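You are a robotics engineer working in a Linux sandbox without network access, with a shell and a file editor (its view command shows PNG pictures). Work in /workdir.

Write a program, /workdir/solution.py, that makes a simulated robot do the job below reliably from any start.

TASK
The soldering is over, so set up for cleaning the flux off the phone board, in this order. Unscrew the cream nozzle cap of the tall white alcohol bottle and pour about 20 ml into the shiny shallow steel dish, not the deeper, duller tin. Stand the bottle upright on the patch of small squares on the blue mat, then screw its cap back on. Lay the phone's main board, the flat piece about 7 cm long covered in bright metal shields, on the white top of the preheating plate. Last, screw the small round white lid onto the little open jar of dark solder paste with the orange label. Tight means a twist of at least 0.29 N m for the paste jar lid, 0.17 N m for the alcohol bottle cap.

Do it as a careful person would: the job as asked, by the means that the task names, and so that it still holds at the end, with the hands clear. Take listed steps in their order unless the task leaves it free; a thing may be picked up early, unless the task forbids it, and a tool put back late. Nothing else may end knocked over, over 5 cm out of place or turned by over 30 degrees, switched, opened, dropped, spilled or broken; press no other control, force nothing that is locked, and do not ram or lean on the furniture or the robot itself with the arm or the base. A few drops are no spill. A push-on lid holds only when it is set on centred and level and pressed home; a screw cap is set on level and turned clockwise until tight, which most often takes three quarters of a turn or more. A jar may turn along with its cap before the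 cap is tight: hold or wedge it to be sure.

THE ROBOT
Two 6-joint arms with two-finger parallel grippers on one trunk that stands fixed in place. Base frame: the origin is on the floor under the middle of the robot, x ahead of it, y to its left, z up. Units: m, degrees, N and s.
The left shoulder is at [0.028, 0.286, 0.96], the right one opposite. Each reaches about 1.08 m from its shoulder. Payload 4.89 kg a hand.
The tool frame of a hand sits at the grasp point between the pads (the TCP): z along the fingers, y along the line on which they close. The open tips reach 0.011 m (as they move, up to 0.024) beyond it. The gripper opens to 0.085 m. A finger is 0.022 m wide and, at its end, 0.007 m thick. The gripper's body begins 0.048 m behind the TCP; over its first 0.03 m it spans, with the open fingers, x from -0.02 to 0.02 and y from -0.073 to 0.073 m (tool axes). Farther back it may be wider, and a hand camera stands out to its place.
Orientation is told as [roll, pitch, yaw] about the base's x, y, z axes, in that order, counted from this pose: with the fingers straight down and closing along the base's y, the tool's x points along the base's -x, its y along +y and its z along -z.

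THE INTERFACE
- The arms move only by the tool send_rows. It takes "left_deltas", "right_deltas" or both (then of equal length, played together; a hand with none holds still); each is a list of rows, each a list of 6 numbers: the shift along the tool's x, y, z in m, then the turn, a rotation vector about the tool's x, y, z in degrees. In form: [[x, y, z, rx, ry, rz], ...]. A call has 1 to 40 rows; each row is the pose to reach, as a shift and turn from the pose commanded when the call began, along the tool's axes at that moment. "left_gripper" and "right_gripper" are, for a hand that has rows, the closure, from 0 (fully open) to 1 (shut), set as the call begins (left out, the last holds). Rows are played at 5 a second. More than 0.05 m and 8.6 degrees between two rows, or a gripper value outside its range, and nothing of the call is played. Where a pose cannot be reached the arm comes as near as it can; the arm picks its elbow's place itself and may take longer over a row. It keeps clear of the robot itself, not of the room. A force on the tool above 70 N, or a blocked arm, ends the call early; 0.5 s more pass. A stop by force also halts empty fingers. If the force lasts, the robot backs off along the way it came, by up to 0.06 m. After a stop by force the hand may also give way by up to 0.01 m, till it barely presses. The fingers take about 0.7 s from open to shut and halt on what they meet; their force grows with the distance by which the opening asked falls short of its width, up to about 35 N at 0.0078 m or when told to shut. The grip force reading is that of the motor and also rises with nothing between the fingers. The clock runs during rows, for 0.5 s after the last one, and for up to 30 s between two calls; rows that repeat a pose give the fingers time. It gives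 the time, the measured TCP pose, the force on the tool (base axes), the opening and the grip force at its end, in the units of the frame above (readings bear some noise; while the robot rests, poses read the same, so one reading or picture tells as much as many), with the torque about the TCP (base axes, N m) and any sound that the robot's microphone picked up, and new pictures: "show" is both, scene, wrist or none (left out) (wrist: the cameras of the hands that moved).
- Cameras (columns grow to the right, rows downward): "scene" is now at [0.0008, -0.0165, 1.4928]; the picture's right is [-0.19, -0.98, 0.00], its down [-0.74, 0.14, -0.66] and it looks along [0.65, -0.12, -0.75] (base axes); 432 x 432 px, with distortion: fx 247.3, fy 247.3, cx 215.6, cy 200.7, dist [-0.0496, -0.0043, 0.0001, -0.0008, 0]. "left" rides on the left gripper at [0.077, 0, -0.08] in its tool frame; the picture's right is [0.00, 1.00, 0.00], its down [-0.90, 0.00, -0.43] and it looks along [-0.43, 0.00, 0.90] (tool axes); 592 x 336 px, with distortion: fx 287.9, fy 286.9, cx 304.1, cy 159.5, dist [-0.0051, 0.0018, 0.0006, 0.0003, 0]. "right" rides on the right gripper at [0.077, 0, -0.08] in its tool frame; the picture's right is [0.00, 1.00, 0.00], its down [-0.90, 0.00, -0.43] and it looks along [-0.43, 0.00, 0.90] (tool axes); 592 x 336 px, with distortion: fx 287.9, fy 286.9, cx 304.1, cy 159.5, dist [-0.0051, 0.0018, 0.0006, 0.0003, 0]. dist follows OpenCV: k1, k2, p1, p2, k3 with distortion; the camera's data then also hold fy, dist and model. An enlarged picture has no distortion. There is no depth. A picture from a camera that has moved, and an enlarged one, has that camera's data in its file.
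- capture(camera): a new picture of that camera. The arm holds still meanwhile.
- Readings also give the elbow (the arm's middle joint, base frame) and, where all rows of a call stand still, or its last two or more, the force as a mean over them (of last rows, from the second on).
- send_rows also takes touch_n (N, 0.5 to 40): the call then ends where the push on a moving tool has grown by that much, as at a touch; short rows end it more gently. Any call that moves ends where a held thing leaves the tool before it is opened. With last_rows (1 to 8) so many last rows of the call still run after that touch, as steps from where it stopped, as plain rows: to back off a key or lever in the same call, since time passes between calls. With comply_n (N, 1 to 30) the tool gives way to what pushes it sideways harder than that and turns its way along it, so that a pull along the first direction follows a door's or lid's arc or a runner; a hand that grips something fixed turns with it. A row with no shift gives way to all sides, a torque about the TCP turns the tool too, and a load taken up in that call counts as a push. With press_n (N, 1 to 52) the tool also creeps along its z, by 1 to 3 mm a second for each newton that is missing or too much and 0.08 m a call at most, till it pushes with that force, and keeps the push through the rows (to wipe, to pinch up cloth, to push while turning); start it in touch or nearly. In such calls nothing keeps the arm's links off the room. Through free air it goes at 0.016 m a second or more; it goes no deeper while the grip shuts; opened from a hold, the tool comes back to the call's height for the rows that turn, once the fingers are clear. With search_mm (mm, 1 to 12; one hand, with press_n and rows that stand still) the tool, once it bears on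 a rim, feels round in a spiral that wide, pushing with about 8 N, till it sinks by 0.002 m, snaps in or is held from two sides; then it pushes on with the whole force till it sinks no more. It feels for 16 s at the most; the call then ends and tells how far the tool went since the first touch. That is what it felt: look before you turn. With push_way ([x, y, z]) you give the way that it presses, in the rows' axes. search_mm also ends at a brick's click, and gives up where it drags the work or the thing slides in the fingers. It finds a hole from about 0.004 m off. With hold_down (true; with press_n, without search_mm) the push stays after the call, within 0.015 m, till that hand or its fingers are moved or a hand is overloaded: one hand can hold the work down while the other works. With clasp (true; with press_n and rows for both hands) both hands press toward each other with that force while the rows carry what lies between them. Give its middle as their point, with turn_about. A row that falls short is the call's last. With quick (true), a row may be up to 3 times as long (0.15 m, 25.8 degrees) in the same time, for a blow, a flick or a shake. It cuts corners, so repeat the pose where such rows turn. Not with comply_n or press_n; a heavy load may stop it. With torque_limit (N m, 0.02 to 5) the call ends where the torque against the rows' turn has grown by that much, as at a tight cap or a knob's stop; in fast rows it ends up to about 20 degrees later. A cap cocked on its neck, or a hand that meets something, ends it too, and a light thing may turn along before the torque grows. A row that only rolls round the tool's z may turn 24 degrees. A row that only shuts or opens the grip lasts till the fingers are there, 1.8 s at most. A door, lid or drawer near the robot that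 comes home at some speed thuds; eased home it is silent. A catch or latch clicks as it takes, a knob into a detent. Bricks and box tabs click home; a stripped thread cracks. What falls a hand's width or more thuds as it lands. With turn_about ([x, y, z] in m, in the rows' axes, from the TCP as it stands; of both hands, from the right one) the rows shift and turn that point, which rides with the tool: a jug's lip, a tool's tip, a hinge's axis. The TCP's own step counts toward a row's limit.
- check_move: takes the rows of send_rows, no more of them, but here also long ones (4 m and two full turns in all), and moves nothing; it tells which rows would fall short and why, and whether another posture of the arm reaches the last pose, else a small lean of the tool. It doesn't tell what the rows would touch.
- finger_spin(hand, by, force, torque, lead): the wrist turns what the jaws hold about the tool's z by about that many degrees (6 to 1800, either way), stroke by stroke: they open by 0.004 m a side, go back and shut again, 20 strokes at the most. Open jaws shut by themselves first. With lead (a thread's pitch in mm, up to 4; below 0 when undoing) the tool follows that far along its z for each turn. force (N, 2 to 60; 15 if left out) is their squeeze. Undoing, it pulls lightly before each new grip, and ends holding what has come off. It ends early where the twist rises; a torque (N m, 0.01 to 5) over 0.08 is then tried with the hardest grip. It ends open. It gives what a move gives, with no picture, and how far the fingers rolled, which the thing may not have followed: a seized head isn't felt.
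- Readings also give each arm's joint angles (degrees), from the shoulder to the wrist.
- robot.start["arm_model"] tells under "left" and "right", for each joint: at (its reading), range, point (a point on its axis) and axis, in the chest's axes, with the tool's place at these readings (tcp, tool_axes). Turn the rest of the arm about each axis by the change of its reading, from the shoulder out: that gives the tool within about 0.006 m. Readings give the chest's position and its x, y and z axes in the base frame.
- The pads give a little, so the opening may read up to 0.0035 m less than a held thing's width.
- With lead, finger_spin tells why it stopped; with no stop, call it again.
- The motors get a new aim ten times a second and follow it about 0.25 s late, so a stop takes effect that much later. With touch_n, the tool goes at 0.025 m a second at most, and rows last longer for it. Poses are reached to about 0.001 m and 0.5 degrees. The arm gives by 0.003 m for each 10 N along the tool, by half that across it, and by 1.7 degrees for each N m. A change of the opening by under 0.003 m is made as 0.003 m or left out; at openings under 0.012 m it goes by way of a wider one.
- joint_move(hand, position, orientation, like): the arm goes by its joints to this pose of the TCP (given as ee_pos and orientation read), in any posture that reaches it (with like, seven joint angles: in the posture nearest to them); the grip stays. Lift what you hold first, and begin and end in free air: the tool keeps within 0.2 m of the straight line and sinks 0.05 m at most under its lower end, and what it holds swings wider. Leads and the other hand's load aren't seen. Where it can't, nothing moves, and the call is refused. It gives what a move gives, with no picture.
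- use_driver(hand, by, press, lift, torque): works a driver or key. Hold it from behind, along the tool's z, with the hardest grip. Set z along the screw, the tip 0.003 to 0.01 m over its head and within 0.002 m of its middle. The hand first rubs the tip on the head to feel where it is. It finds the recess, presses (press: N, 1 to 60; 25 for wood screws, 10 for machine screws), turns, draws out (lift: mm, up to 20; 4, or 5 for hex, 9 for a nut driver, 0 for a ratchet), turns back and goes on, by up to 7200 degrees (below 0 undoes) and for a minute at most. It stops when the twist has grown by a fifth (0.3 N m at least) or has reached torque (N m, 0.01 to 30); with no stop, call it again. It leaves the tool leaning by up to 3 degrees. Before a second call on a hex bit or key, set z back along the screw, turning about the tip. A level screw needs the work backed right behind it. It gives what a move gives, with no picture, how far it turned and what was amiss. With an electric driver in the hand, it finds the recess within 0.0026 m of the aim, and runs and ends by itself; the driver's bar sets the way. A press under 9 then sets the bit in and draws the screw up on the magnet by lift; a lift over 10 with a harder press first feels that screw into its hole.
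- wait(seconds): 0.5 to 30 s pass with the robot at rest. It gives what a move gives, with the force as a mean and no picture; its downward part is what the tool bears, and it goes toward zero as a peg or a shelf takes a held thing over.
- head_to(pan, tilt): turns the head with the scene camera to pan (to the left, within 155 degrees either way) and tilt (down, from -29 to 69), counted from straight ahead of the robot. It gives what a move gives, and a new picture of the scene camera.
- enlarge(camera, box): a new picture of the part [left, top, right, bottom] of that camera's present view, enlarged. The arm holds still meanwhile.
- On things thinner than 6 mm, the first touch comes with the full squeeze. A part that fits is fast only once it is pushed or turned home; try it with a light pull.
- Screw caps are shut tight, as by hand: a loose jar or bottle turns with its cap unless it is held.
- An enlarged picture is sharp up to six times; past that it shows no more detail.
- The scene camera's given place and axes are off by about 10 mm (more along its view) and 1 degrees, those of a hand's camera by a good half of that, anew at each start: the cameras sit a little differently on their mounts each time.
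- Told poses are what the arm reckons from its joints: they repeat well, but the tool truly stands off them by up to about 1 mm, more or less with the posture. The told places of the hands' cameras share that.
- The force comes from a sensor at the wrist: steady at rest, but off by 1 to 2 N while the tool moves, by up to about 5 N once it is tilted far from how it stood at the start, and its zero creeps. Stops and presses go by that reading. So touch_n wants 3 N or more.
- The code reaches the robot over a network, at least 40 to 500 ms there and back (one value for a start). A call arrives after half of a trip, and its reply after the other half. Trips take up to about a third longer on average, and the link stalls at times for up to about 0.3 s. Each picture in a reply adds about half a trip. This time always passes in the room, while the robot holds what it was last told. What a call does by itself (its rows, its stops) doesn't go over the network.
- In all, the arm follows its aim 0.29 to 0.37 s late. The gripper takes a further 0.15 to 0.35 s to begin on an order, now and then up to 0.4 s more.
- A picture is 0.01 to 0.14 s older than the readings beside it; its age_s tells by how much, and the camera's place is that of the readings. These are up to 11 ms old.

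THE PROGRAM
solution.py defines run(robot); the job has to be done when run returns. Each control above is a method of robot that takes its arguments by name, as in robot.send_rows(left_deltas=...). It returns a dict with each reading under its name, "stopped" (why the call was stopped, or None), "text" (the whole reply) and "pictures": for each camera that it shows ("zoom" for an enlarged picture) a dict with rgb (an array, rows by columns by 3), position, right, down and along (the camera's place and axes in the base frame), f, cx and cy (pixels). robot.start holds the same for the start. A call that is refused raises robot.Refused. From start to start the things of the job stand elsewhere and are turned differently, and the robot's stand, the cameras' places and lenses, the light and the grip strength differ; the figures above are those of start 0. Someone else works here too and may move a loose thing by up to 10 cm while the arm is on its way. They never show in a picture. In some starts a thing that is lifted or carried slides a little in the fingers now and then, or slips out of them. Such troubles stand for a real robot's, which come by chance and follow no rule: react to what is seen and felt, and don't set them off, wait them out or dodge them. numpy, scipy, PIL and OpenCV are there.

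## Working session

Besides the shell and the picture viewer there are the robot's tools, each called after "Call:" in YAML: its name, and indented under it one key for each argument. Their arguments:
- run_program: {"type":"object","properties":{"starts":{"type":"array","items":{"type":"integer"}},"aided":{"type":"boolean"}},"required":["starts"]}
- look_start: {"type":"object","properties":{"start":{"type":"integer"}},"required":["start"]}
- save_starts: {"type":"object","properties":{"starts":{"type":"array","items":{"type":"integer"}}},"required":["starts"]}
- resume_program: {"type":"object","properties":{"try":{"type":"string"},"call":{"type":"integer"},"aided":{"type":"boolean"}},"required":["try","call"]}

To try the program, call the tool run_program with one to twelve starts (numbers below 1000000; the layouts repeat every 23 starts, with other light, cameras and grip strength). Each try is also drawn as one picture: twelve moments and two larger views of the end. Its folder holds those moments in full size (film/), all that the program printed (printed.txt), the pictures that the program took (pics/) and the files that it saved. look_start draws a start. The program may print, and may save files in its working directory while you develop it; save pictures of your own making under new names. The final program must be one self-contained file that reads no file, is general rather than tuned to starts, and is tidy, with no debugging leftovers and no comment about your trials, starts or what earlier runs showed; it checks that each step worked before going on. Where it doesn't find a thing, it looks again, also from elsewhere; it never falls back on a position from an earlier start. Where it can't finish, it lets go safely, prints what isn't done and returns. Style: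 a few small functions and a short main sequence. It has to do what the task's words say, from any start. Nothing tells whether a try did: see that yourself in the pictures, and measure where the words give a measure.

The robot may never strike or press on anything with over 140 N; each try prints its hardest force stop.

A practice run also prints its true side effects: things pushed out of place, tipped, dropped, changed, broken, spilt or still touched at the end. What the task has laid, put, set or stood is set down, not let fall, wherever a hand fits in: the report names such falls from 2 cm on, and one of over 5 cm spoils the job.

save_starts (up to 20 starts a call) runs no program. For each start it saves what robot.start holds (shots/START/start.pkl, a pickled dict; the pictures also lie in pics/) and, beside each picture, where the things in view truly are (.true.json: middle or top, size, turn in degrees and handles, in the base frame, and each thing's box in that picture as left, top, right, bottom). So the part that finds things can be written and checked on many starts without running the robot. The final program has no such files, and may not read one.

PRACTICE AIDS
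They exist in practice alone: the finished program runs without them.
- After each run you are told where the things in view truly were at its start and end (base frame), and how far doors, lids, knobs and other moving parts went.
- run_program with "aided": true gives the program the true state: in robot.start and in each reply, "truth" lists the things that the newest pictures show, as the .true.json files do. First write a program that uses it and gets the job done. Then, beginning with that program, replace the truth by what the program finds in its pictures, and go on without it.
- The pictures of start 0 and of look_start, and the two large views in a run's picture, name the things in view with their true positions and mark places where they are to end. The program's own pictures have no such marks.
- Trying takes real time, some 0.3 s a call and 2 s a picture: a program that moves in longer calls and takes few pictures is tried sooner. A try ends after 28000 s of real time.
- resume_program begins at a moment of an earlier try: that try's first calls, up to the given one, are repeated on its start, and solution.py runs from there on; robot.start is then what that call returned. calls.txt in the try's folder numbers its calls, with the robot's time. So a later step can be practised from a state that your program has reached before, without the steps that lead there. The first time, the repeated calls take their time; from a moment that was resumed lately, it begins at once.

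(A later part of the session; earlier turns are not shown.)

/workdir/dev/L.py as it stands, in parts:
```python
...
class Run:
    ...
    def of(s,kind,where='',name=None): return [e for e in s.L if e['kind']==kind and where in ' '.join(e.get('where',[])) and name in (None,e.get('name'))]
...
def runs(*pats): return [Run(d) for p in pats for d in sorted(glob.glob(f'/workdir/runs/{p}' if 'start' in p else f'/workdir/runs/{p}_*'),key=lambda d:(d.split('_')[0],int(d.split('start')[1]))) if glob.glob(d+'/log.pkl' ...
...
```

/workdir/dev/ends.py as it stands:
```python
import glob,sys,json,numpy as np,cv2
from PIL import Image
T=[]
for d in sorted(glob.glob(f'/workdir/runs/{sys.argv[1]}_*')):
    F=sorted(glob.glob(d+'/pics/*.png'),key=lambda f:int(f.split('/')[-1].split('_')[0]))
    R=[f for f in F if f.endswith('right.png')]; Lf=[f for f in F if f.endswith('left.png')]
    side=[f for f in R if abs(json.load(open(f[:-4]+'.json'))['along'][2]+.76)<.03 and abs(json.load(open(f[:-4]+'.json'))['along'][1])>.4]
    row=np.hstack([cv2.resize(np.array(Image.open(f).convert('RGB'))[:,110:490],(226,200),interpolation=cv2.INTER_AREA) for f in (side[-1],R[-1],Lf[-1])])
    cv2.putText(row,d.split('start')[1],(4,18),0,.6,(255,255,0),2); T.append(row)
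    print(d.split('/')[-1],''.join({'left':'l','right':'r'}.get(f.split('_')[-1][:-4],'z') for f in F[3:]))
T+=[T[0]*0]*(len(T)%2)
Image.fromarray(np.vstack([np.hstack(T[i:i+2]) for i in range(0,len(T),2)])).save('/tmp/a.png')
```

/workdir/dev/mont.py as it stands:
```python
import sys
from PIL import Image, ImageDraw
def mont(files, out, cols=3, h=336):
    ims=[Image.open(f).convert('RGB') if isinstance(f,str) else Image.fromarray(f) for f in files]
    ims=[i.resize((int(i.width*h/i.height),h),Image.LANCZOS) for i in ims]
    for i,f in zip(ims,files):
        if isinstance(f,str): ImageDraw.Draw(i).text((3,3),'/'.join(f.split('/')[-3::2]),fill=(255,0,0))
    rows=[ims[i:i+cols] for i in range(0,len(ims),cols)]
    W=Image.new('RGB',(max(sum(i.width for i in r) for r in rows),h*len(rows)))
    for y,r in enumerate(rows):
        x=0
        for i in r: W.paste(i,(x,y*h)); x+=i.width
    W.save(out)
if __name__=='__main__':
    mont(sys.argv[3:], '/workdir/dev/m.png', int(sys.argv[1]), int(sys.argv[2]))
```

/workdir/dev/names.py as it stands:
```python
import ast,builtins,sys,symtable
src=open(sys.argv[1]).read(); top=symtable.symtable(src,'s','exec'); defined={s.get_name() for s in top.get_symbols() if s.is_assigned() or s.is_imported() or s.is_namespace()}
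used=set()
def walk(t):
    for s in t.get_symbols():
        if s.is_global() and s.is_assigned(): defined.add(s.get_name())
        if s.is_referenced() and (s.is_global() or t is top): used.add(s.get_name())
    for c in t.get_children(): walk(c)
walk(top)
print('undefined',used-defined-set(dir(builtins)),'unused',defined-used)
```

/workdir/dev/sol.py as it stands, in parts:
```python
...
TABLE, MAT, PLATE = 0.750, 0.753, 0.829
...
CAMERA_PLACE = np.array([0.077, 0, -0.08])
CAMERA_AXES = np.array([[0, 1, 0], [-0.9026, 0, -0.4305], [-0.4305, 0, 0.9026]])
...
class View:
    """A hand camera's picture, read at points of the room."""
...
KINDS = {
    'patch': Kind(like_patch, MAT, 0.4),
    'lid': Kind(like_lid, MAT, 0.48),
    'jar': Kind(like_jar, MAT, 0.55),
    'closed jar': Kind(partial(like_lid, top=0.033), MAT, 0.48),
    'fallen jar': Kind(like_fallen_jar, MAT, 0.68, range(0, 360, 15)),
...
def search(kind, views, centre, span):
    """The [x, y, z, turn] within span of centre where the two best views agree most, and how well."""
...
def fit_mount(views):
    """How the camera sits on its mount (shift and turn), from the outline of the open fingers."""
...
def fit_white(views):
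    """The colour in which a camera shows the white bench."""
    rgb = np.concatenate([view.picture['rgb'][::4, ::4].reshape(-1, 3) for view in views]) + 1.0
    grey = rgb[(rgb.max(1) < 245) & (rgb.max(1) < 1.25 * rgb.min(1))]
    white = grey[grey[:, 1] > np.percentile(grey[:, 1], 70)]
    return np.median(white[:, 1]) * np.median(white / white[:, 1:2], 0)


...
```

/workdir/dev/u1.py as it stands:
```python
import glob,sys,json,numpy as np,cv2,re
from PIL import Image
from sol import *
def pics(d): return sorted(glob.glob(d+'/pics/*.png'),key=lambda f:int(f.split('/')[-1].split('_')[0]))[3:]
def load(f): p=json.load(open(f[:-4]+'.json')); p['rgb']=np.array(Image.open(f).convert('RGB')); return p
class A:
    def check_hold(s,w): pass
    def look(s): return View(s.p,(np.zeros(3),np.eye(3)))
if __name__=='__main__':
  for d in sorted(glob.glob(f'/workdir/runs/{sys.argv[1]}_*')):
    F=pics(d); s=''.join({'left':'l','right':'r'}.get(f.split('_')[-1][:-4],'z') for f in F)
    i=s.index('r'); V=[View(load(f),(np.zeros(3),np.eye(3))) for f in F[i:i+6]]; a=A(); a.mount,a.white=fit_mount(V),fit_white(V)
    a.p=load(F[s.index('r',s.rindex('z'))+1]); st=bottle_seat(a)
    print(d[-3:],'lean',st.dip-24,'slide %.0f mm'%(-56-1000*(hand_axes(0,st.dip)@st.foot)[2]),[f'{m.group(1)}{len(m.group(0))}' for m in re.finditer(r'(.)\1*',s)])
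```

```bash
cd /workdir/dev && python u1.py 048; python ends.py 048; ls ../runs/048_start195; tail -60 ../runs/048_start195/calls.txt | cut -c1-200
```

```text
184 lean 0 slide 1 mm ['l6', 'r9', 'l3', 'r3', 'l2', 'z19', 'l3', 'r15', 'l7']
185 lean 0 slide 0 mm ['l6', 'r9', 'l3', 'r3', 'l2', 'z18', 'l3', 'r12', 'l7']
186 lean 0 slide 0 mm ['l6', 'r9', 'l3', 'r3', 'l2', 'z20', 'l3', 'r12', 'l7']
187 lean 0 slide 1 mm ['l6', 'r9', 'l3', 'r3', 'l2', 'z19', 'l3', 'r12', 'l7']
188 lean 0 slide 0 mm ['l6', 'r9', 'l3', 'r3', 'l2', 'z18', 'l3', 'r15', 'l7']
189 lean 0 slide 1 mm ['l6', 'r9', 'l3', 'r3', 'l2', 'z18', 'l3', 'r18', 'l7']
190 lean 0 slide 0 mm ['l6', 'r9', 'l3', 'r3', 'l2', 'z18', 'l3', 'r12', 'l7']
191 lean 0 slide 2 mm ['l6', 'r9', 'l3', 'r3', 'l2', 'z19', 'l3', 'r12', 'l7']
192 lean 0 slide 0 mm ['l6', 'r9', 'l3', 'r3', 'l2', 'z18', 'l3', 'r12', 'l7']
193 lean 0 slide 0 mm ['l6', 'r9', 'l3', 'r3', 'l2', 'z17', 'l3', 'r15', 'l7']
194 lean 4 slide 2 mm ['l6', 'r9', 'l3', 'r3', 'l2', 'z18', 'l3', 'r16', 'l7']
195 lean 0 slide 1 mm ['l6', 'r9', 'l3', 'r3', 'l2', 'z20', 'l3', 'r23']
048_start184 llllllrrrrrrrrrlllrrrllzzzzzzzzzzzzzzzzzzzlllrrrrrrrrrrrrrrrlllllll
048_start185 llllllrrrrrrrrrlllrrrllzzzzzzzzzzzzzzzzzzlllrrrrrrrrrrrrlllllll
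048_start186 llllllrrrrrrrrrlllrrrllzzzzzzzzzzzzzzzzzzzzlllrrrrrrrrrrrrlllllll
048_start187 llllllrrrrrrrrrlllrrrllzzzzzzzzzzzzzzzzzzzlllrrrrrrrrrrrrlllllll
048_start188 llllllrrrrrrrrrlllrrrllzzzzzzzzzzzzzzzzzzlllrrrrrrrrrrrrrrrlllllll
048_start189 llllllrrrrrrrrrlllrrrllzzzzzzzzzzzzzzzzzzlllrrrrrrrrrrrrrrrrrrlllllll
048_start190 llllllrrrrrrrrrlllrrrllzzzzzzzzzzzzzzzzzzlllrrrrrrrrrrrrlllllll
048_start191 llllllrrrrrrrrrlllrrrllzzzzzzzzzzzzzzzzzzzlllrrrrrrrrrrrrlllllll
048_start192 llllllrrrrrrrrrlllrrrllzzzzzzzzzzzzzzzzzzlllrrrrrrrrrrrrlllllll
048_start193 llllllrrrrrrrrrlllrrrllzzzzzzzzzzzzzzzzzlllrrrrrrrrrrrrrrrlllllll
048_start194 llllllrrrrrrrrrlllrrrllzzzzzzzzzzzzzzzzzzlllrrrrrrrrrrrrrrrrlllllll
048_start195 llllllrrrrrrrrrlllrrrllzzzzzzzzzzzzzzzzzzzzlllrrrrrrrrrrrrrrrrrrrrrrr
calls.txt
film
film.png
pics
printed.txt
solution.py
250 441.8 s send_rows
251 442.0 s capture
252 443.9 s send_rows
253 444.1 s capture
254 445.1 s send_rows
255 446.1 s send_rows
256 449.3 s send_rows
257 450.2 s send_rows
258 451.2 s send_rows
259 452.5 s send_rows
260 453.9 s send_rows
261 455.8 s send_rows
262 456.8 s send_rows
263 459.7 s send_rows
264 461.5 s send_rows
265 463.3 s send_rows
266 464.8 s send_rows
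267 465.8 s send_rows
268 465.9 s capture
269 468.8 s send_rows
270 468.9 s capture
271 470.8 s send_rows
272 471.0 s capture
273 472.0 s send_rows
274 473.1 s send_rows
275 474.5 s send_rows
276 476.6 s send_rows
277 477.9 s send_rows
278 479.3 s send_rows
279 481.2 s send_rows
280 483.9 s send_rows
281 484.8 s send_rows
282 486.4 s send_rows
283 487.7 s send_rows
284 489.5 s send_rows
285 490.4 s send_rows
286 490.5 s capture
287 492.1 s send_rows
288 494.0 s send_rows
289 498.4 s send_rows
290 498.5 s capture
291 501.2 s send_rows
292 502.6 s send_rows
293 503.5 s send_rows
294 503.7 s capture
295 505.1 s send_rows
296 506.0 s send_rows
297 506.1 s capture
298 507.6 s send_rows
299 508.5 s send_rows
300 508.6 s capture
301 510.1 s send_rows
302 511.0 s send_rows
303 511.1 s capture
304 519.8 s send_rows
305 521.7 s send_rows
306 523.7 s send_rows
307 525.0 s send_rows
308 527.0 s send_rows
309 528.3 s send_rows
```

View /workdir/runs/048_start195/film.png

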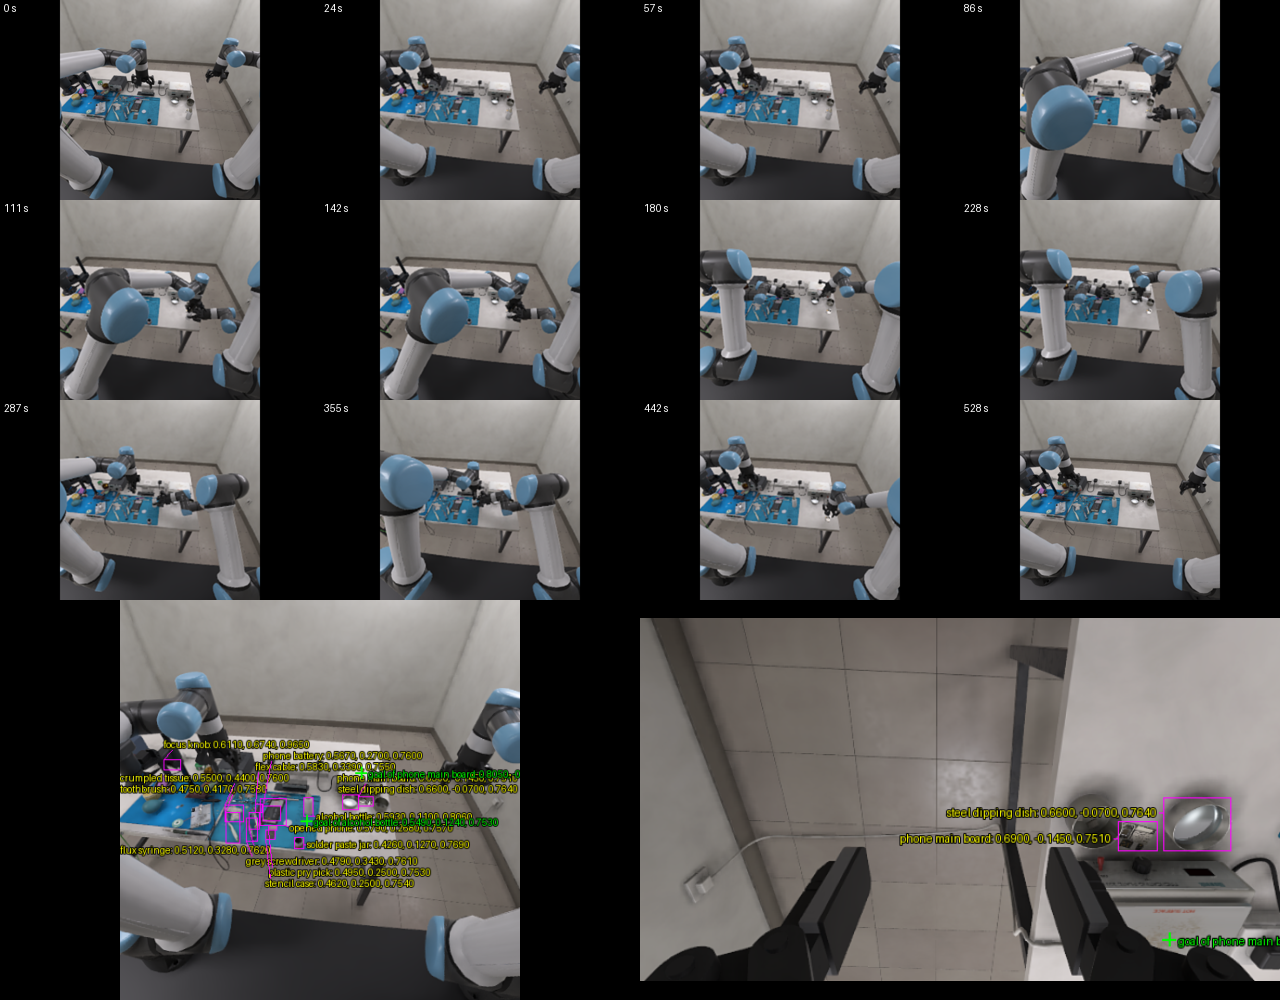

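View /tmp/a.png

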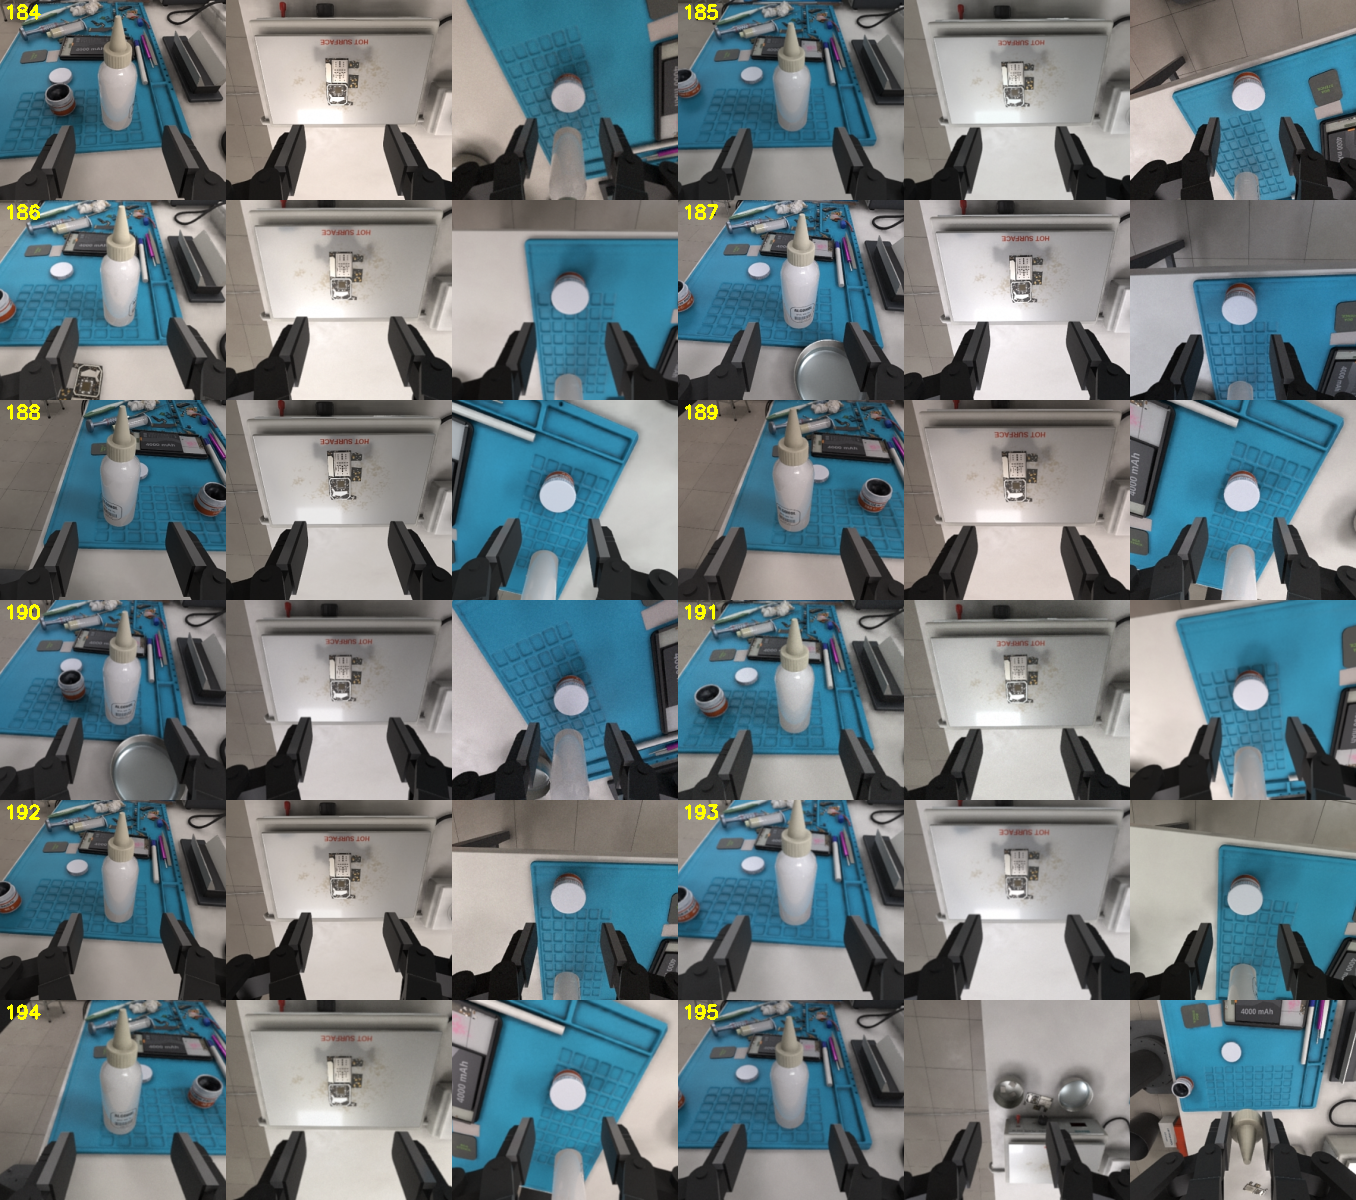

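```bash
cd /workdir/dev && cat mk.sh; ls *.py | tr '\n' ' '; cat harness.py 2>/dev/null | head -90; ls ../runs/048_start195/pics | tail -24
```

```text
#!/bin/bash
cd /workdir/dev; cat sol.py harness.py "$@" > /workdir/solution.py; python -c "import sys; sys.path.insert(0,'/workdir'); import solution"
python /workdir/dev/names.py /workdir/solution.py
L.py bd.py cj.py clr.py cp.py d1.py d2.py d3.py data.py det.py drops.py e1.py e2.py e3.py e4.py e5.py ed.py ends.py fc.py fc2.py fc3.py fc4.py fc5.py ft.py harness.py kin.py lg.py mont.py names.py p1.py p10.py p2.py p3.py p4.py p5.py p6.py p7.py p8.py p9.py pb.py plib.py po.py see.py sl.py sol.py sol_027.py sol_030.py sol_036.py sol_037.py sol_038.py sol_039.py sol_048.py t1.py t2.py t20.py t21.py t22.py t23.py t3.py t4.py t5.py t6.py t7.py t8.py t9.py truth.py tw.py u1.py vis.py x1.py x10.py x11.py x12.py x2.py x3.py x4.py x5.py x6.py x7.py x8.py x9.py 

# ======== development harness (not part of the solution)
import pickle as _pk, sys as _sys, time as _time, traceback as _tb
_run, _search, _level, _mount, _white = run, search, liquid_level, fit_mount, fit_white
_LOG = []
def _where():
    f, names = _sys._getframe(2), []
    while f:
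        if f.f_globals is globals() and not f.f_code.co_name.startswith(('_', '<')) and f.f_code.co_name not in ('call', 'run', 'follow'): names.append(f'{f.f_code.co_name}:{f.f_lineno}')
        f = f.f_back
    return names[::-1]
class _Proxy:
    n = 0
    def __init__(s, robot): s.r = robot; s.start = robot.start; s.Refused = robot.Refused
    def __getattr__(s, name):
        def _call(**k):
            rep = getattr(s.r, name)(**k); _Proxy.n += 1
            for p in (rep.get('pictures') or {}).values(): p['n'] = _Proxy.n
            _LOG.append(dict(kind='call', n=_Proxy.n, name=name, where=_where(), args={a: (v[-1], len(v)) if a.endswith('deltas') else v for a, v in k.items()},
                             extra=[l for l in rep['text'].split('\n') if not l.startswith(('left_', 'right_', 'chest', 'head', 't:', 'truth'))],
                             **{a: v for a, v in rep.items() if a not in ('pictures', 'text')}))
            return rep
        return _call
def search(kind, views, centre, span):
    t = _time.process_time(); found, score = _search(kind, views, centre, span)
    if 'bottle_seat' not in _where()[-1]: _LOG.append(dict(kind='search', n=_Proxy.n, name=[k for k, v in KINDS.items() if v is kind][0], where=_where(), views=[(v.picture.get('n'), v.tool) for v in views], centre=centre, span=span, found=found, score=score, cpu=_time.process_time() - t))
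    return found, score
def _logged(kind, f):
    def _g(*a):
        v = f(*a); _LOG.append(dict(kind=kind, n=_Proxy.n, value=tuple(v) if kind == 'seat' else v)); return v
    return _g
liquid_level, fit_mount, fit_white = _logged('level', _level), _logged('mount', _mount), _logged('white', _white)
bottle_seat = _logged('seat', lambda a, f=bottle_seat: f(a))
_let_go = let_go
def let_go(arm):
    if arm.hand == 'right':
        print('AT', _Proxy.n, [f'{f.name}:{f.lineno}' for f in _tb.extract_tb(_sys.exc_info()[2])][1:])
        _LOG.append(dict(kind='exc', n=_Proxy.n, value=_tb.format_exc()))
    _let_go(arm)
def run(robot):
    try: _run(_Proxy(robot))
    except Exception as e:
        print('EXC', repr(e)[:150], [f'{f.name}:{f.lineno}' for f in _tb.extract_tb(e.__traceback__)][2:])
        _LOG.append(dict(kind='exc', n=_Proxy.n, value=_tb.format_exc()))
    _pk.dump(_LOG, open('log.pkl', 'wb'))
288_right.json
288_right.png
291_right.json
291_right.png
293_right.json
293_right.png
309_right.json
309_right.png
311_right.json
311_right.png
313_right.json
313_right.png
328_right.json
328_right.png
332_right.json
332_right.png
336_right.json
336_right.png
339_right.json
339_right.png
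342_right.json
342_right.png
345_right.json
345_right.png
```

```bash
cd /workdir/dev && ./mk.sh && python - <<'E'
from PIL import Image
import glob
fs=sorted(glob.glob('/workdir/runs/048_start195/pics/*_right.png'))[-9:]
W=Image.new('RGB',(592*3,336*3))
for i,f in enumerate(fs): W.paste(Image.open(f),(592*(i%3),336*(i//3)))
W.save('/tmp/b.png')
E
```

```text
undefined set() unused set()
```

Call:
run_program:
  starts: [195]
  aided: true

```text
start 195: the program ran to its end; ended at 665 s after 389 calls; force stops 0; side effects: none; picture: runs/049_start195/film.png
truly, at the start (base frame, m): alcohol bottle middle [0.498, -0.178, 0.803], turned 121.0 degrees; steel dipping dish middle [0.66, -0.07, 0.764], turned 79.0 degrees; mat screw grid top [0.549, 0.124, 0.753], turned -90.0 degrees; phone main board middle [0.572, -0.192, 0.751], turned 62.0 degrees; preheating plate top top [0.805, -0.11, 0.829], turned -90.0 degrees; solder paste jar middle [0.426, 0.127, 0.769], turned 35.0 degrees; paste jar lid middle [0.52, 0.19, 0.757], turned -90.0 degrees; alcohol bottle cap middle [0.498, -0.178, 0.865], turned 121.0 degrees; phone battery middle [0.567, 0.27, 0.76], turned -91.0 degrees; plastic pry pick middle [0.495, 0.25, 0.753], turned -90.0 degrees; opened phone middle [0.579, 0.268, 0.757], turned -91.0 degrees; scrap tin middle [0.655, -0.21, 0.768], turned -90.0 degrees; scrap shield middle [0.655, -0.224, 0.755], turned 0.0 degrees; stencil case middle [0.462, 0.25, 0.754], turned -90.0 degrees; preheating plate switch middle [0.717, -0.19, 0.775], turned to -0.0 degrees (shut 0.0, open 44.0); marker pen middle [0.653, 0.222, 0.757], turned -1.0 degrees
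truly, at the end (base frame, m): alcohol bottle middle [0.594, 0.108, 0.806], turned 131.0 degrees; steel dipping dish middle [0.66, -0.07, 0.764], turned 79.0 degrees; mat screw grid top [0.549, 0.124, 0.753], turned -90.0 degrees; phone main board middle [0.798, -0.111, 0.83], turned 91.0 degrees; preheating plate top top [0.805, -0.11, 0.829], turned -90.0 degrees; solder paste jar middle [0.427, 0.127, 0.769], turned -1.0 degrees; flux syringe middle [0.512, 0.328, 0.762], turned 118.0 degrees; toothbrush middle [0.475, 0.417, 0.758], turned 129.0 degrees; crumpled tissue middle [0.55, 0.44, 0.76]; steel spatula middle [0.558, 0.407, 0.755], turned 128.0 degrees; grey screwdriver middle [0.479, 0.343, 0.761], turned 125.0 degrees; flux syringe cap middle [0.479, 0.31, 0.762], turned 118.0 degrees; charging board middle [0.577, 0.364, 0.754], turned -90.0 degrees; green film scrap middle [0.587, 0.394, 0.753], turned -90.0 degrees; flex cable middle [0.583, 0.339, 0.755], turned -90.0 degrees; dark sim tray middle [0.602, 0.385, 0.756], turned -90.0 degrees
truly, parts that move: preheating plate switch turns from 0 (shut) to 44 (open) degrees: -0 at the start, -0 to -0 on the way, -0 at the end; plate temperature dial turns from 0 (shut) to 270 (open) degrees: 0 at the start, 0 to 0 on the way, 0 at the end; tweezers arm turns from 0 (shut) to 3 (open) degrees: -0 at the start, -0 to -0 on the way, -0 at the end; focus knob turns from -300 (shut) to 300 (open) degrees: -0.2 at the start, -0.2 to -0.2 on the way, -0.2 at the end
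Poured about 20 ml.
Tightened the cap to 0.30 N m.
Tightened the lid to 0.43 N m.
The bench is set up.
```

View /tmp/b.png

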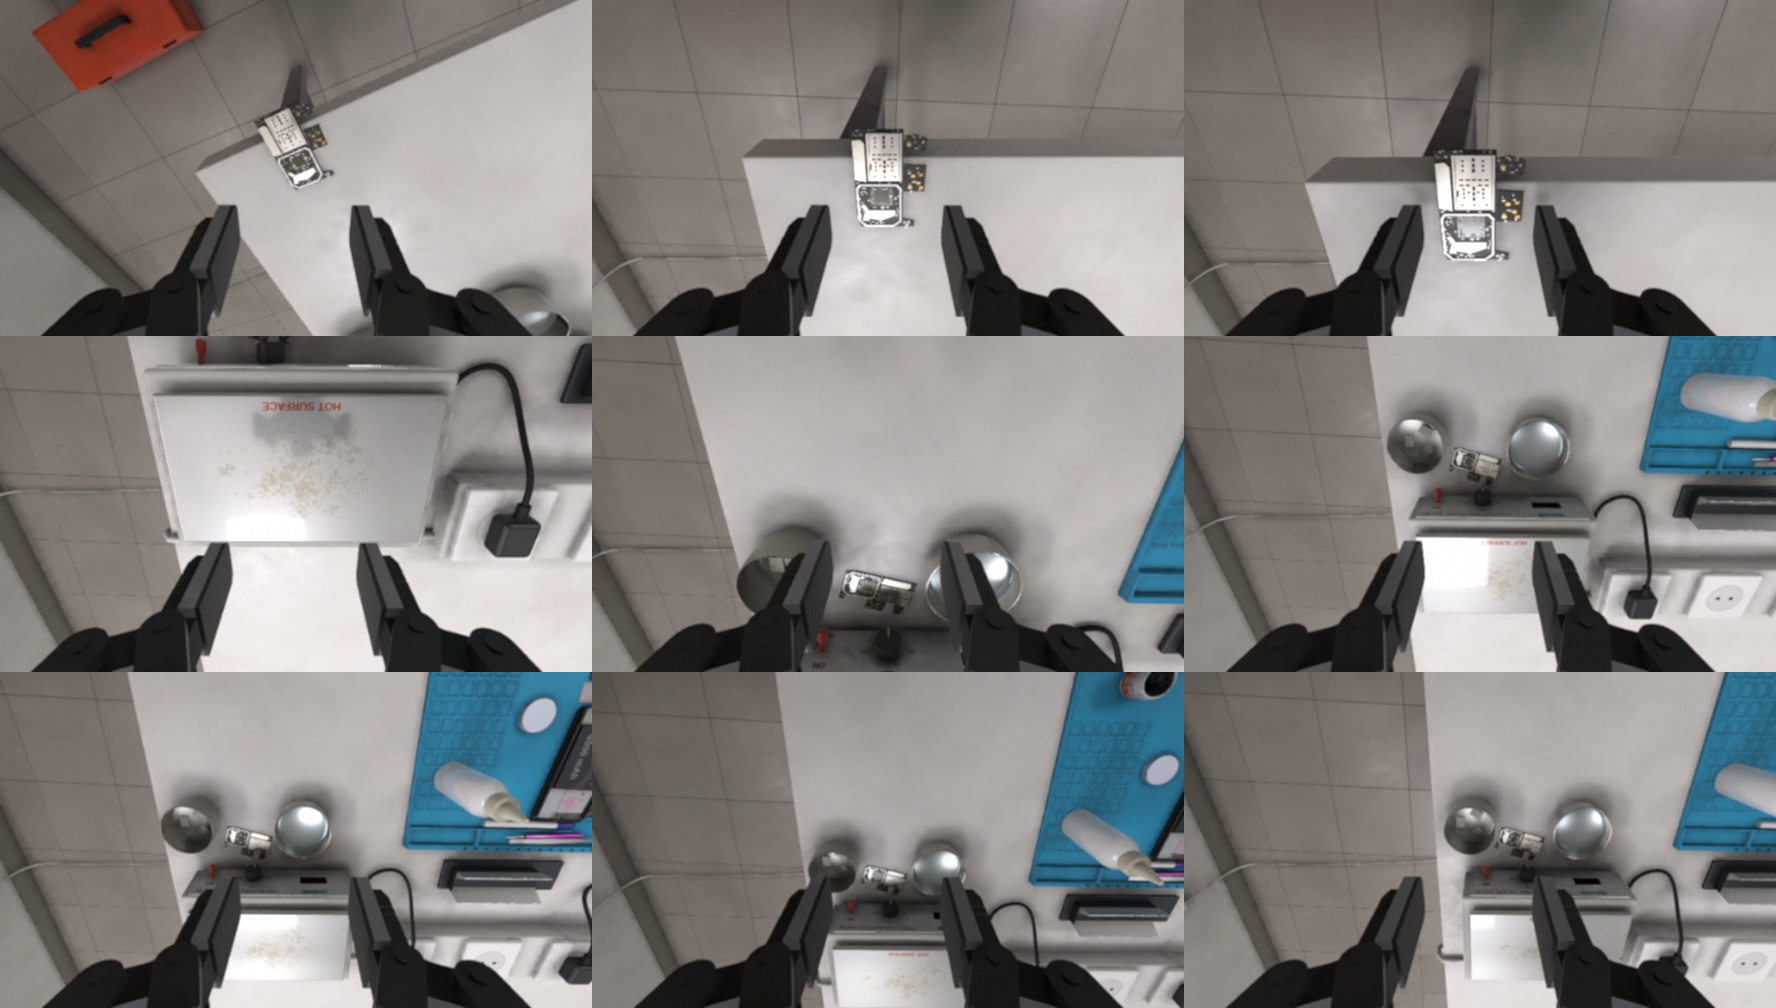

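```bash
cd /workdir/dev && cp sol_048.py ../solution.py; cat drops.py; timeout 550 python drops.py '*' 2>&1 | tail -50 | cut -c1-200
```

```text
from L import *
seen={}
for d in sorted(glob.glob('/workdir/runs/*/log.pkl')):
    try: Lg=pickle.load(open(d,'rb'))
    except Exception: continue
    rid=d.split('/')[-2]; st=rid.split('start')[1]; seen.setdefault(st,[])
    for e in Lg:
        if isinstance(e,dict) and 'left the tool' in str(e.get('stopped')):
            seen[st].append((rid[:3],e['n'],[w.split(':')[0] for w in e.get('where',[]) if 'persist' not in w][:2]))
print(len(seen))
for k,v in seen.items():
    if v: print(k,v[:3])
91
0 [('011', 88, []), ('019', 204, ['lay_board', 'grasp']), ('020', 76, ['move', 'play'])]
49 [('020', 89, ['lift_to', 'move']), ('020', 152, ['lift_to', 'move']), ('021', 59, ['grip', 'play'])]
53 [('020', 93, ['move', 'play']), ('020', 106, ['lift_to', 'move']), ('020', 117, ['grip', 'play'])]
56 [('020', 85, ['lift_to', 'move']), ('022', 38, ['grip', 'play']), ('022', 68, ['grip', 'play'])]
58 [('020', 71, ['grip', 'play']), ('020', 83, ['grip', 'play']), ('020', 147, ['lift_to', 'move'])]
12 [('022', 38, ['grip', 'play']), ('022', 53, ['grip', 'play']), ('022', 70, ['grip', 'play'])]
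7 [('027', 234, ['lay_board', 'carry_board'])]
69 [('029', 130, ['move', 'play']), ('029', 228, ['grip', 'play'])]
73 [('028', 216, ['lay_board', 'carry_board'])]
89 [('029', 39, ['grip', 'play']), ('029', 92, ['grip', 'play']), ('029', 146, ['grip', 'play'])]
91 [('028', 213, ['lay_board', 'carry_board']), ('028', 228, ['lay_board', 'carry_board']), ('028', 243, ['lay_board', 'carry_board'])]
114 [('029', 93, ['grip', 'play']), ('029', 219, ['move', 'play']), ('029', 237, ['grip', 'play'])]
110 [('030', 94, ['pour', 'line_up'])]
94 [('032', 88, ['pour', 'line_up'])]
97 [('030', 235, ['lay_board', 'carry_board'])]
120 [('035', 88, ['pour', 'line_up'])]
129 [('036', 351, ['close_jar', 'tighten_lid'])]
132 [('036', 268, ['lay_board', 'carry_board'])]
135 [('036', 220, ['lay_board', 'carry_board'])]
138 [('037', 238, ['lay_board', 'carry_board']), ('037', 258, ['lay_board', 'carry_board'])]
139 [('047', 389, ['start_lid', 'lift_to'])]
142 [('044', 463, ['hold_jar', 'retake_jar']), ('044', 516, ['hold_jar', 'travel']), ('047', 85, ['pour', 'regain'])]
146 [('037', 134, ['stand_bottle', 'lift_to'])]
147 [('038', 225, ['lay_board', 'carry_board'])]
148 [('047', 423, ['start_lid', 'lift_to'])]
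156 [('045', 368, ['start_lid', 'lift_to']), ('045', 398, ['hold_jar', 'hold_jar']), ('046', 12, ['lift_to', 'move'])]
182 [('043', 44, ['hold_jar', 'retake_jar']), ('047', 84, ['pour', 'regain']), ('047', 476, ['hold_jar', 'hold_jar'])]
```

```bash
cd /workdir/dev && cat u1.py; python - <<'E'
from L import *
r=runs('049_start195')[0]
for e in r.of('call','carry_board')[-12:]:
    print(e['n'], round(e['t'],1), e['where'][-3:], np.array(e['right_ee_pos'])*1000, e['right_orientation'], e['right_grip_width'], e['right_finger_force'], e['stopped'])
E
```

```text
import glob,sys,json,numpy as np,cv2,re
from PIL import Image
from sol import *
def pics(d): return sorted(glob.glob(d+'/pics/*.png'),key=lambda f:int(f.split('/')[-1].split('_')[0]))[3:]
def load(f): p=json.load(open(f[:-4]+'.json')); p['rgb']=np.array(Image.open(f).convert('RGB')); return p
class A:
    def check_hold(s,w): pass
    def look(s): return View(s.p,(np.zeros(3),np.eye(3)))
if __name__=='__main__':
  for d in sorted(glob.glob(f'/workdir/runs/{sys.argv[1]}_*')):
    F=pics(d); s=''.join({'left':'l','right':'r'}.get(f.split('_')[-1][:-4],'z') for f in F)
    i=s.index('r'); V=[View(load(f),(np.zeros(3),np.eye(3))) for f in F[i:i+6]]; a=A(); a.mount,a.white=fit_mount(V),fit_white(V)
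    a.p=load(F[s.index('r',s.rindex('z'))+1]); st=bottle_seat(a)
    print(d[-3:],'lean',st.dip-24,'slide %.0f mm'%(-56-1000*(hand_axes(0,st.dip)@st.foot)[2]),[f'{m.group(1)}{len(m.group(0))}' for m in re.finditer(r'(.)\1*',s)])
245 437.9 ['travel:425', 'move:415', 'play:357'] [ 386.  -195.1  781.7] [-0.1, -0.2, 0.3] 0.0481 0.0 None
246 439.4 ['travel:426', 'move:415', 'play:357'] [ 386.2 -195.1  763.7] [-0.1, -0.1, 0.3] 0.0481 0.1 None
247 441.6 ['grasp:466', 'grip:454', 'play:357'] [ 386.2 -195.1  763.8] [-0.1, -0.2, 0.3] 0.0397 40.8 None
248 442.9 ['lift_to:419', 'move:415', 'play:357'] [ 385.7 -195.2  782.7] [-0.1, -0.1, 0.3] 0.0397 41.1 None
249 444.3 ['carry_board:863', 'move:415', 'play:357'] [ 405.6 -195.9  807.5] [0.0, -0.2, 0.3] 0.0397 40.8 None
250 446.2 ['lift_to:419', 'move:415', 'play:357'] [ 405.6 -195.9  908.6] [-0.1, -0.1, 0.3] 0.0397 40.9 None
251 449.8 ['travel:425', 'move:415', 'play:357'] [ 800.5 -111.7  909.4] [0.1, -15.1, 0.2] 0.0393 40.2 None
252 450.7 ['travel:426', 'move:415', 'play:357'] [ 800.3 -111.9  909.5] [0.1, -15.1, 0.2] 0.0393 41.0 None
253 452.7 ['carry_board:867', 'move:415', 'play:357'] [ 775.7 -111.7  866. ] [0.2, 7.9, 0.2] 0.0393 41.4 None
254 453.6 ['touch_down:432', 'move:415', 'play:357'] [ 775.9 -111.9  863.9] [0.2, 7.8, 0.2] 0.0393 41.2 None
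255 457.4 ['touch_down:433', 'move:415', 'play:357'] [ 775.9 -111.8  852.2] [0.1, 7.8, 0.2] 0.0393 41.0 stopped in row 15 (right hand): the force on the tool changed by as much as was asked; the commanded pose now lies on the row's line, as far along as the tool got
256 458.3 ['play:364', 'resume:350', 'play:357'] [ 775.9 -111.8  852.3] [0.1, 7.8, 0.2] 0.0393 40.7 None
```

```bash
cd /workdir/dev && cat > u2.py <<'E'
from u1 import *
np.set_printoptions(precision=3, suppress=True)
def tool_of(p):
    T=np.linalg.solve(CAMERA_AXES,np.array([p['right'],p['down'],p['along']])).T
    return np.array(p['position'])-T@CAMERA_PLACE,T
def views_of(d,hand='right'):
    F=[f for f in pics(d) if f.endswith(hand+'.png')]; P=[load(f) for f in F]
    V=[View(p,tool_of(p)) for p in P]; m,w=fit_mount(V[:6]),fit_white(V[:6])
    return [View(p,tool_of(p),m,w) for p in P]
if __name__=='__main__':
    V=views_of('/workdir/runs/048_start195')
    for v in V[-5:]:
        print(v.tool[0], search(KINDS['board'],[v],np.array([.69,-.145,TABLE]),.02), search(KINDS['board'],[v],np.array([.585,-.14,TABLE]),.13))
    print(search(KINDS['board'],V[-4:],np.array([.69,-.145,TABLE]),.02))
    print(search(KINDS['board'],V[-4:],np.array([.585,-.14,TABLE]),.2))
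E
python u2.py
cat > /workdir/solution.py <<'E'
import numpy as np, json
def show(r):
    b=[t for t in r.get('truth') or [] if 'main board' in t['name']]
    print(r['t'], r['right_ee_pos'], r['right_orientation'], r['right_grip_width'], r['right_finger_force'], r['right_force'], r.get('stopped'), [{k:v for k,v in t.items() if k not in ('name','box')} for t in b])
def run(robot):
    show(robot.start)
    show(robot.capture(camera='right'))
E
```

```text
[ 0.583 -0.134  0.861] (array([ 0.689, -0.148,  0.75 , -8.   ]), np.float64(0.34754417418674116)) (array([ 0.663, -0.062,  0.75 ,  7.84 ]), np.float64(0.30615123385000964))
[ 0.642 -0.134  1.021] (array([  0.69 ,  -0.146,   0.75 , -15.6  ]), np.float64(0.492308748087171)) (array([  0.69 ,  -0.146,   0.75 , -15.84 ]), np.float64(0.4798513628076577))
[ 0.583 -0.074  1.02 ] (array([  0.69 ,  -0.146,   0.75 , 345.16 ]), np.float64(0.4509076876134563)) (array([  0.69 ,  -0.146,   0.75 , 345.16 ]), np.float64(0.4318963524787156))
[ 0.522 -0.134  1.02 ] (array([  0.687,  -0.145,   0.75 , 337.64 ]), np.float64(0.3110775019457887)) (array([  0.679,  -0.22 ,   0.75 , 157.48 ]), np.float64(0.2958008948595664))
[ 0.583 -0.194  1.02 ] (array([  0.69 ,  -0.146,   0.75 , 343.4  ]), np.float64(0.43304811003462557)) (array([  0.69 ,  -0.147,   0.75 , 343.4  ]), np.float64(0.4122959598806682))
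(array([  0.69 ,  -0.146,   0.75 , 344.6  ]), np.float64(0.46921992240603533))
(array([  0.69 ,  -0.146,   0.75 , 344.6  ]), np.float64(0.4542418454114968))
```

Call:
resume_program:
  try: "048_start195"
  call: 279
  aided: true

```text
start 195: the program crashed; ended at 481 s after 1 calls; force stops 0; side effects: main board is still touched; main board doesn't lie flat; picture: runs/050_start195/film.png
truly, at the start (base frame, m): alcohol bottle middle [0.498, -0.178, 0.803], turned 121.0 degrees; steel dipping dish middle [0.66, -0.07, 0.764], turned 79.0 degrees; mat screw grid top [0.549, 0.124, 0.753], turned -90.0 degrees; phone main board middle [0.572, -0.192, 0.751], turned 62.0 degrees; preheating plate top top [0.805, -0.11, 0.829], turned -90.0 degrees; solder paste jar middle [0.426, 0.127, 0.769], turned 35.0 degrees; paste jar lid middle [0.52, 0.19, 0.757], turned -90.0 degrees; alcohol bottle cap middle [0.498, -0.178, 0.865], turned 121.0 degrees; phone battery middle [0.567, 0.27, 0.76], turned -91.0 degrees; plastic pry pick middle [0.495, 0.25, 0.753], turned -90.0 degrees; opened phone middle [0.579, 0.268, 0.757], turned -91.0 degrees; scrap tin middle [0.655, -0.21, 0.768], turned -90.0 degrees; scrap shield middle [0.655, -0.224, 0.755], turned 0.0 degrees; stencil case middle [0.462, 0.25, 0.754], turned -90.0 degrees; preheating plate switch middle [0.717, -0.19, 0.775], turned to -0.0 degrees (shut 0.0, open 44.0); marker pen middle [0.653, 0.222, 0.757], turned -1.0 degrees
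truly, at the end (base frame, m): alcohol bottle middle [0.593, 0.11, 0.806], turned 141.0 degrees; steel dipping dish middle [0.66, -0.07, 0.764], turned 79.0 degrees; mat screw grid top [0.549, 0.124, 0.753], turned -90.0 degrees; phone main board middle [0.431, -0.179, 0.871], turned 86.0 degrees; preheating plate top top [0.805, -0.11, 0.829], turned -90.0 degrees; solder paste jar middle [0.426, 0.127, 0.769], turned 35.0 degrees; flux syringe middle [0.512, 0.328, 0.762], turned 118.0 degrees; used wick piece middle [0.501, 0.386, 0.753], turned -90.0 degrees; crumpled tissue middle [0.55, 0.44, 0.76]; grey screwdriver middle [0.479, 0.343, 0.761], turned 125.0 degrees; toothbrush middle [0.475, 0.417, 0.758], turned 129.0 degrees; steel spatula middle [0.558, 0.407, 0.755], turned 128.0 degrees; flux syringe cap middle [0.479, 0.31, 0.762], turned 118.0 degrees; scrap tin middle [0.655, -0.21, 0.768], turned -90.0 degrees; charging board middle [0.577, 0.364, 0.754], turned -90.0 degrees; flex cable middle [0.583, 0.339, 0.755], turned -90.0 degrees
truly, parts that move: preheating plate switch turns from 0 (shut) to 44 (open) degrees: -0 at the start, -0 to -0 on the way, -0 at the end; plate temperature dial turns from 0 (shut) to 270 (open) degrees: 0 at the start, 0 to 0 on the way, 0 at the end; tweezers arm turns from 0 (shut) to 3 (open) degrees: -0 at the start, -0 to -0 on the way, -0 at the end
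481.2 [0.4055, -0.1805, 0.909] [-0.2, 0.0, 0.1] 0.0397 39.7 [0.9, 0.1, -0.8] None [{'centre': [0.431, -0.179, 0.871], 'size': [0.04, 0.062, 0.003], 'yaw': 86.0, 'tilt': 43, 'foot_top_z': [0.847, 0.896]}]
Traceback (most recent call last):
  File "solution.py", line 7, in run
    show(robot.capture(camera='right'))
    ~~~~^^^^^^^^^^^^^^^^^^^^^^^^^^^^^^^
  File "solution.py", line 4, in show
    print(r['t'], r['right_ee_pos'], r['right_orientation'], r['right_grip_width'], r['right_finger_force'], r['right_force'], r.get('stopped'), [{k:v for k,v in t.items() if k not in ('name','box')} for t in b])
          ~^^^^^
KeyError: 't'
```

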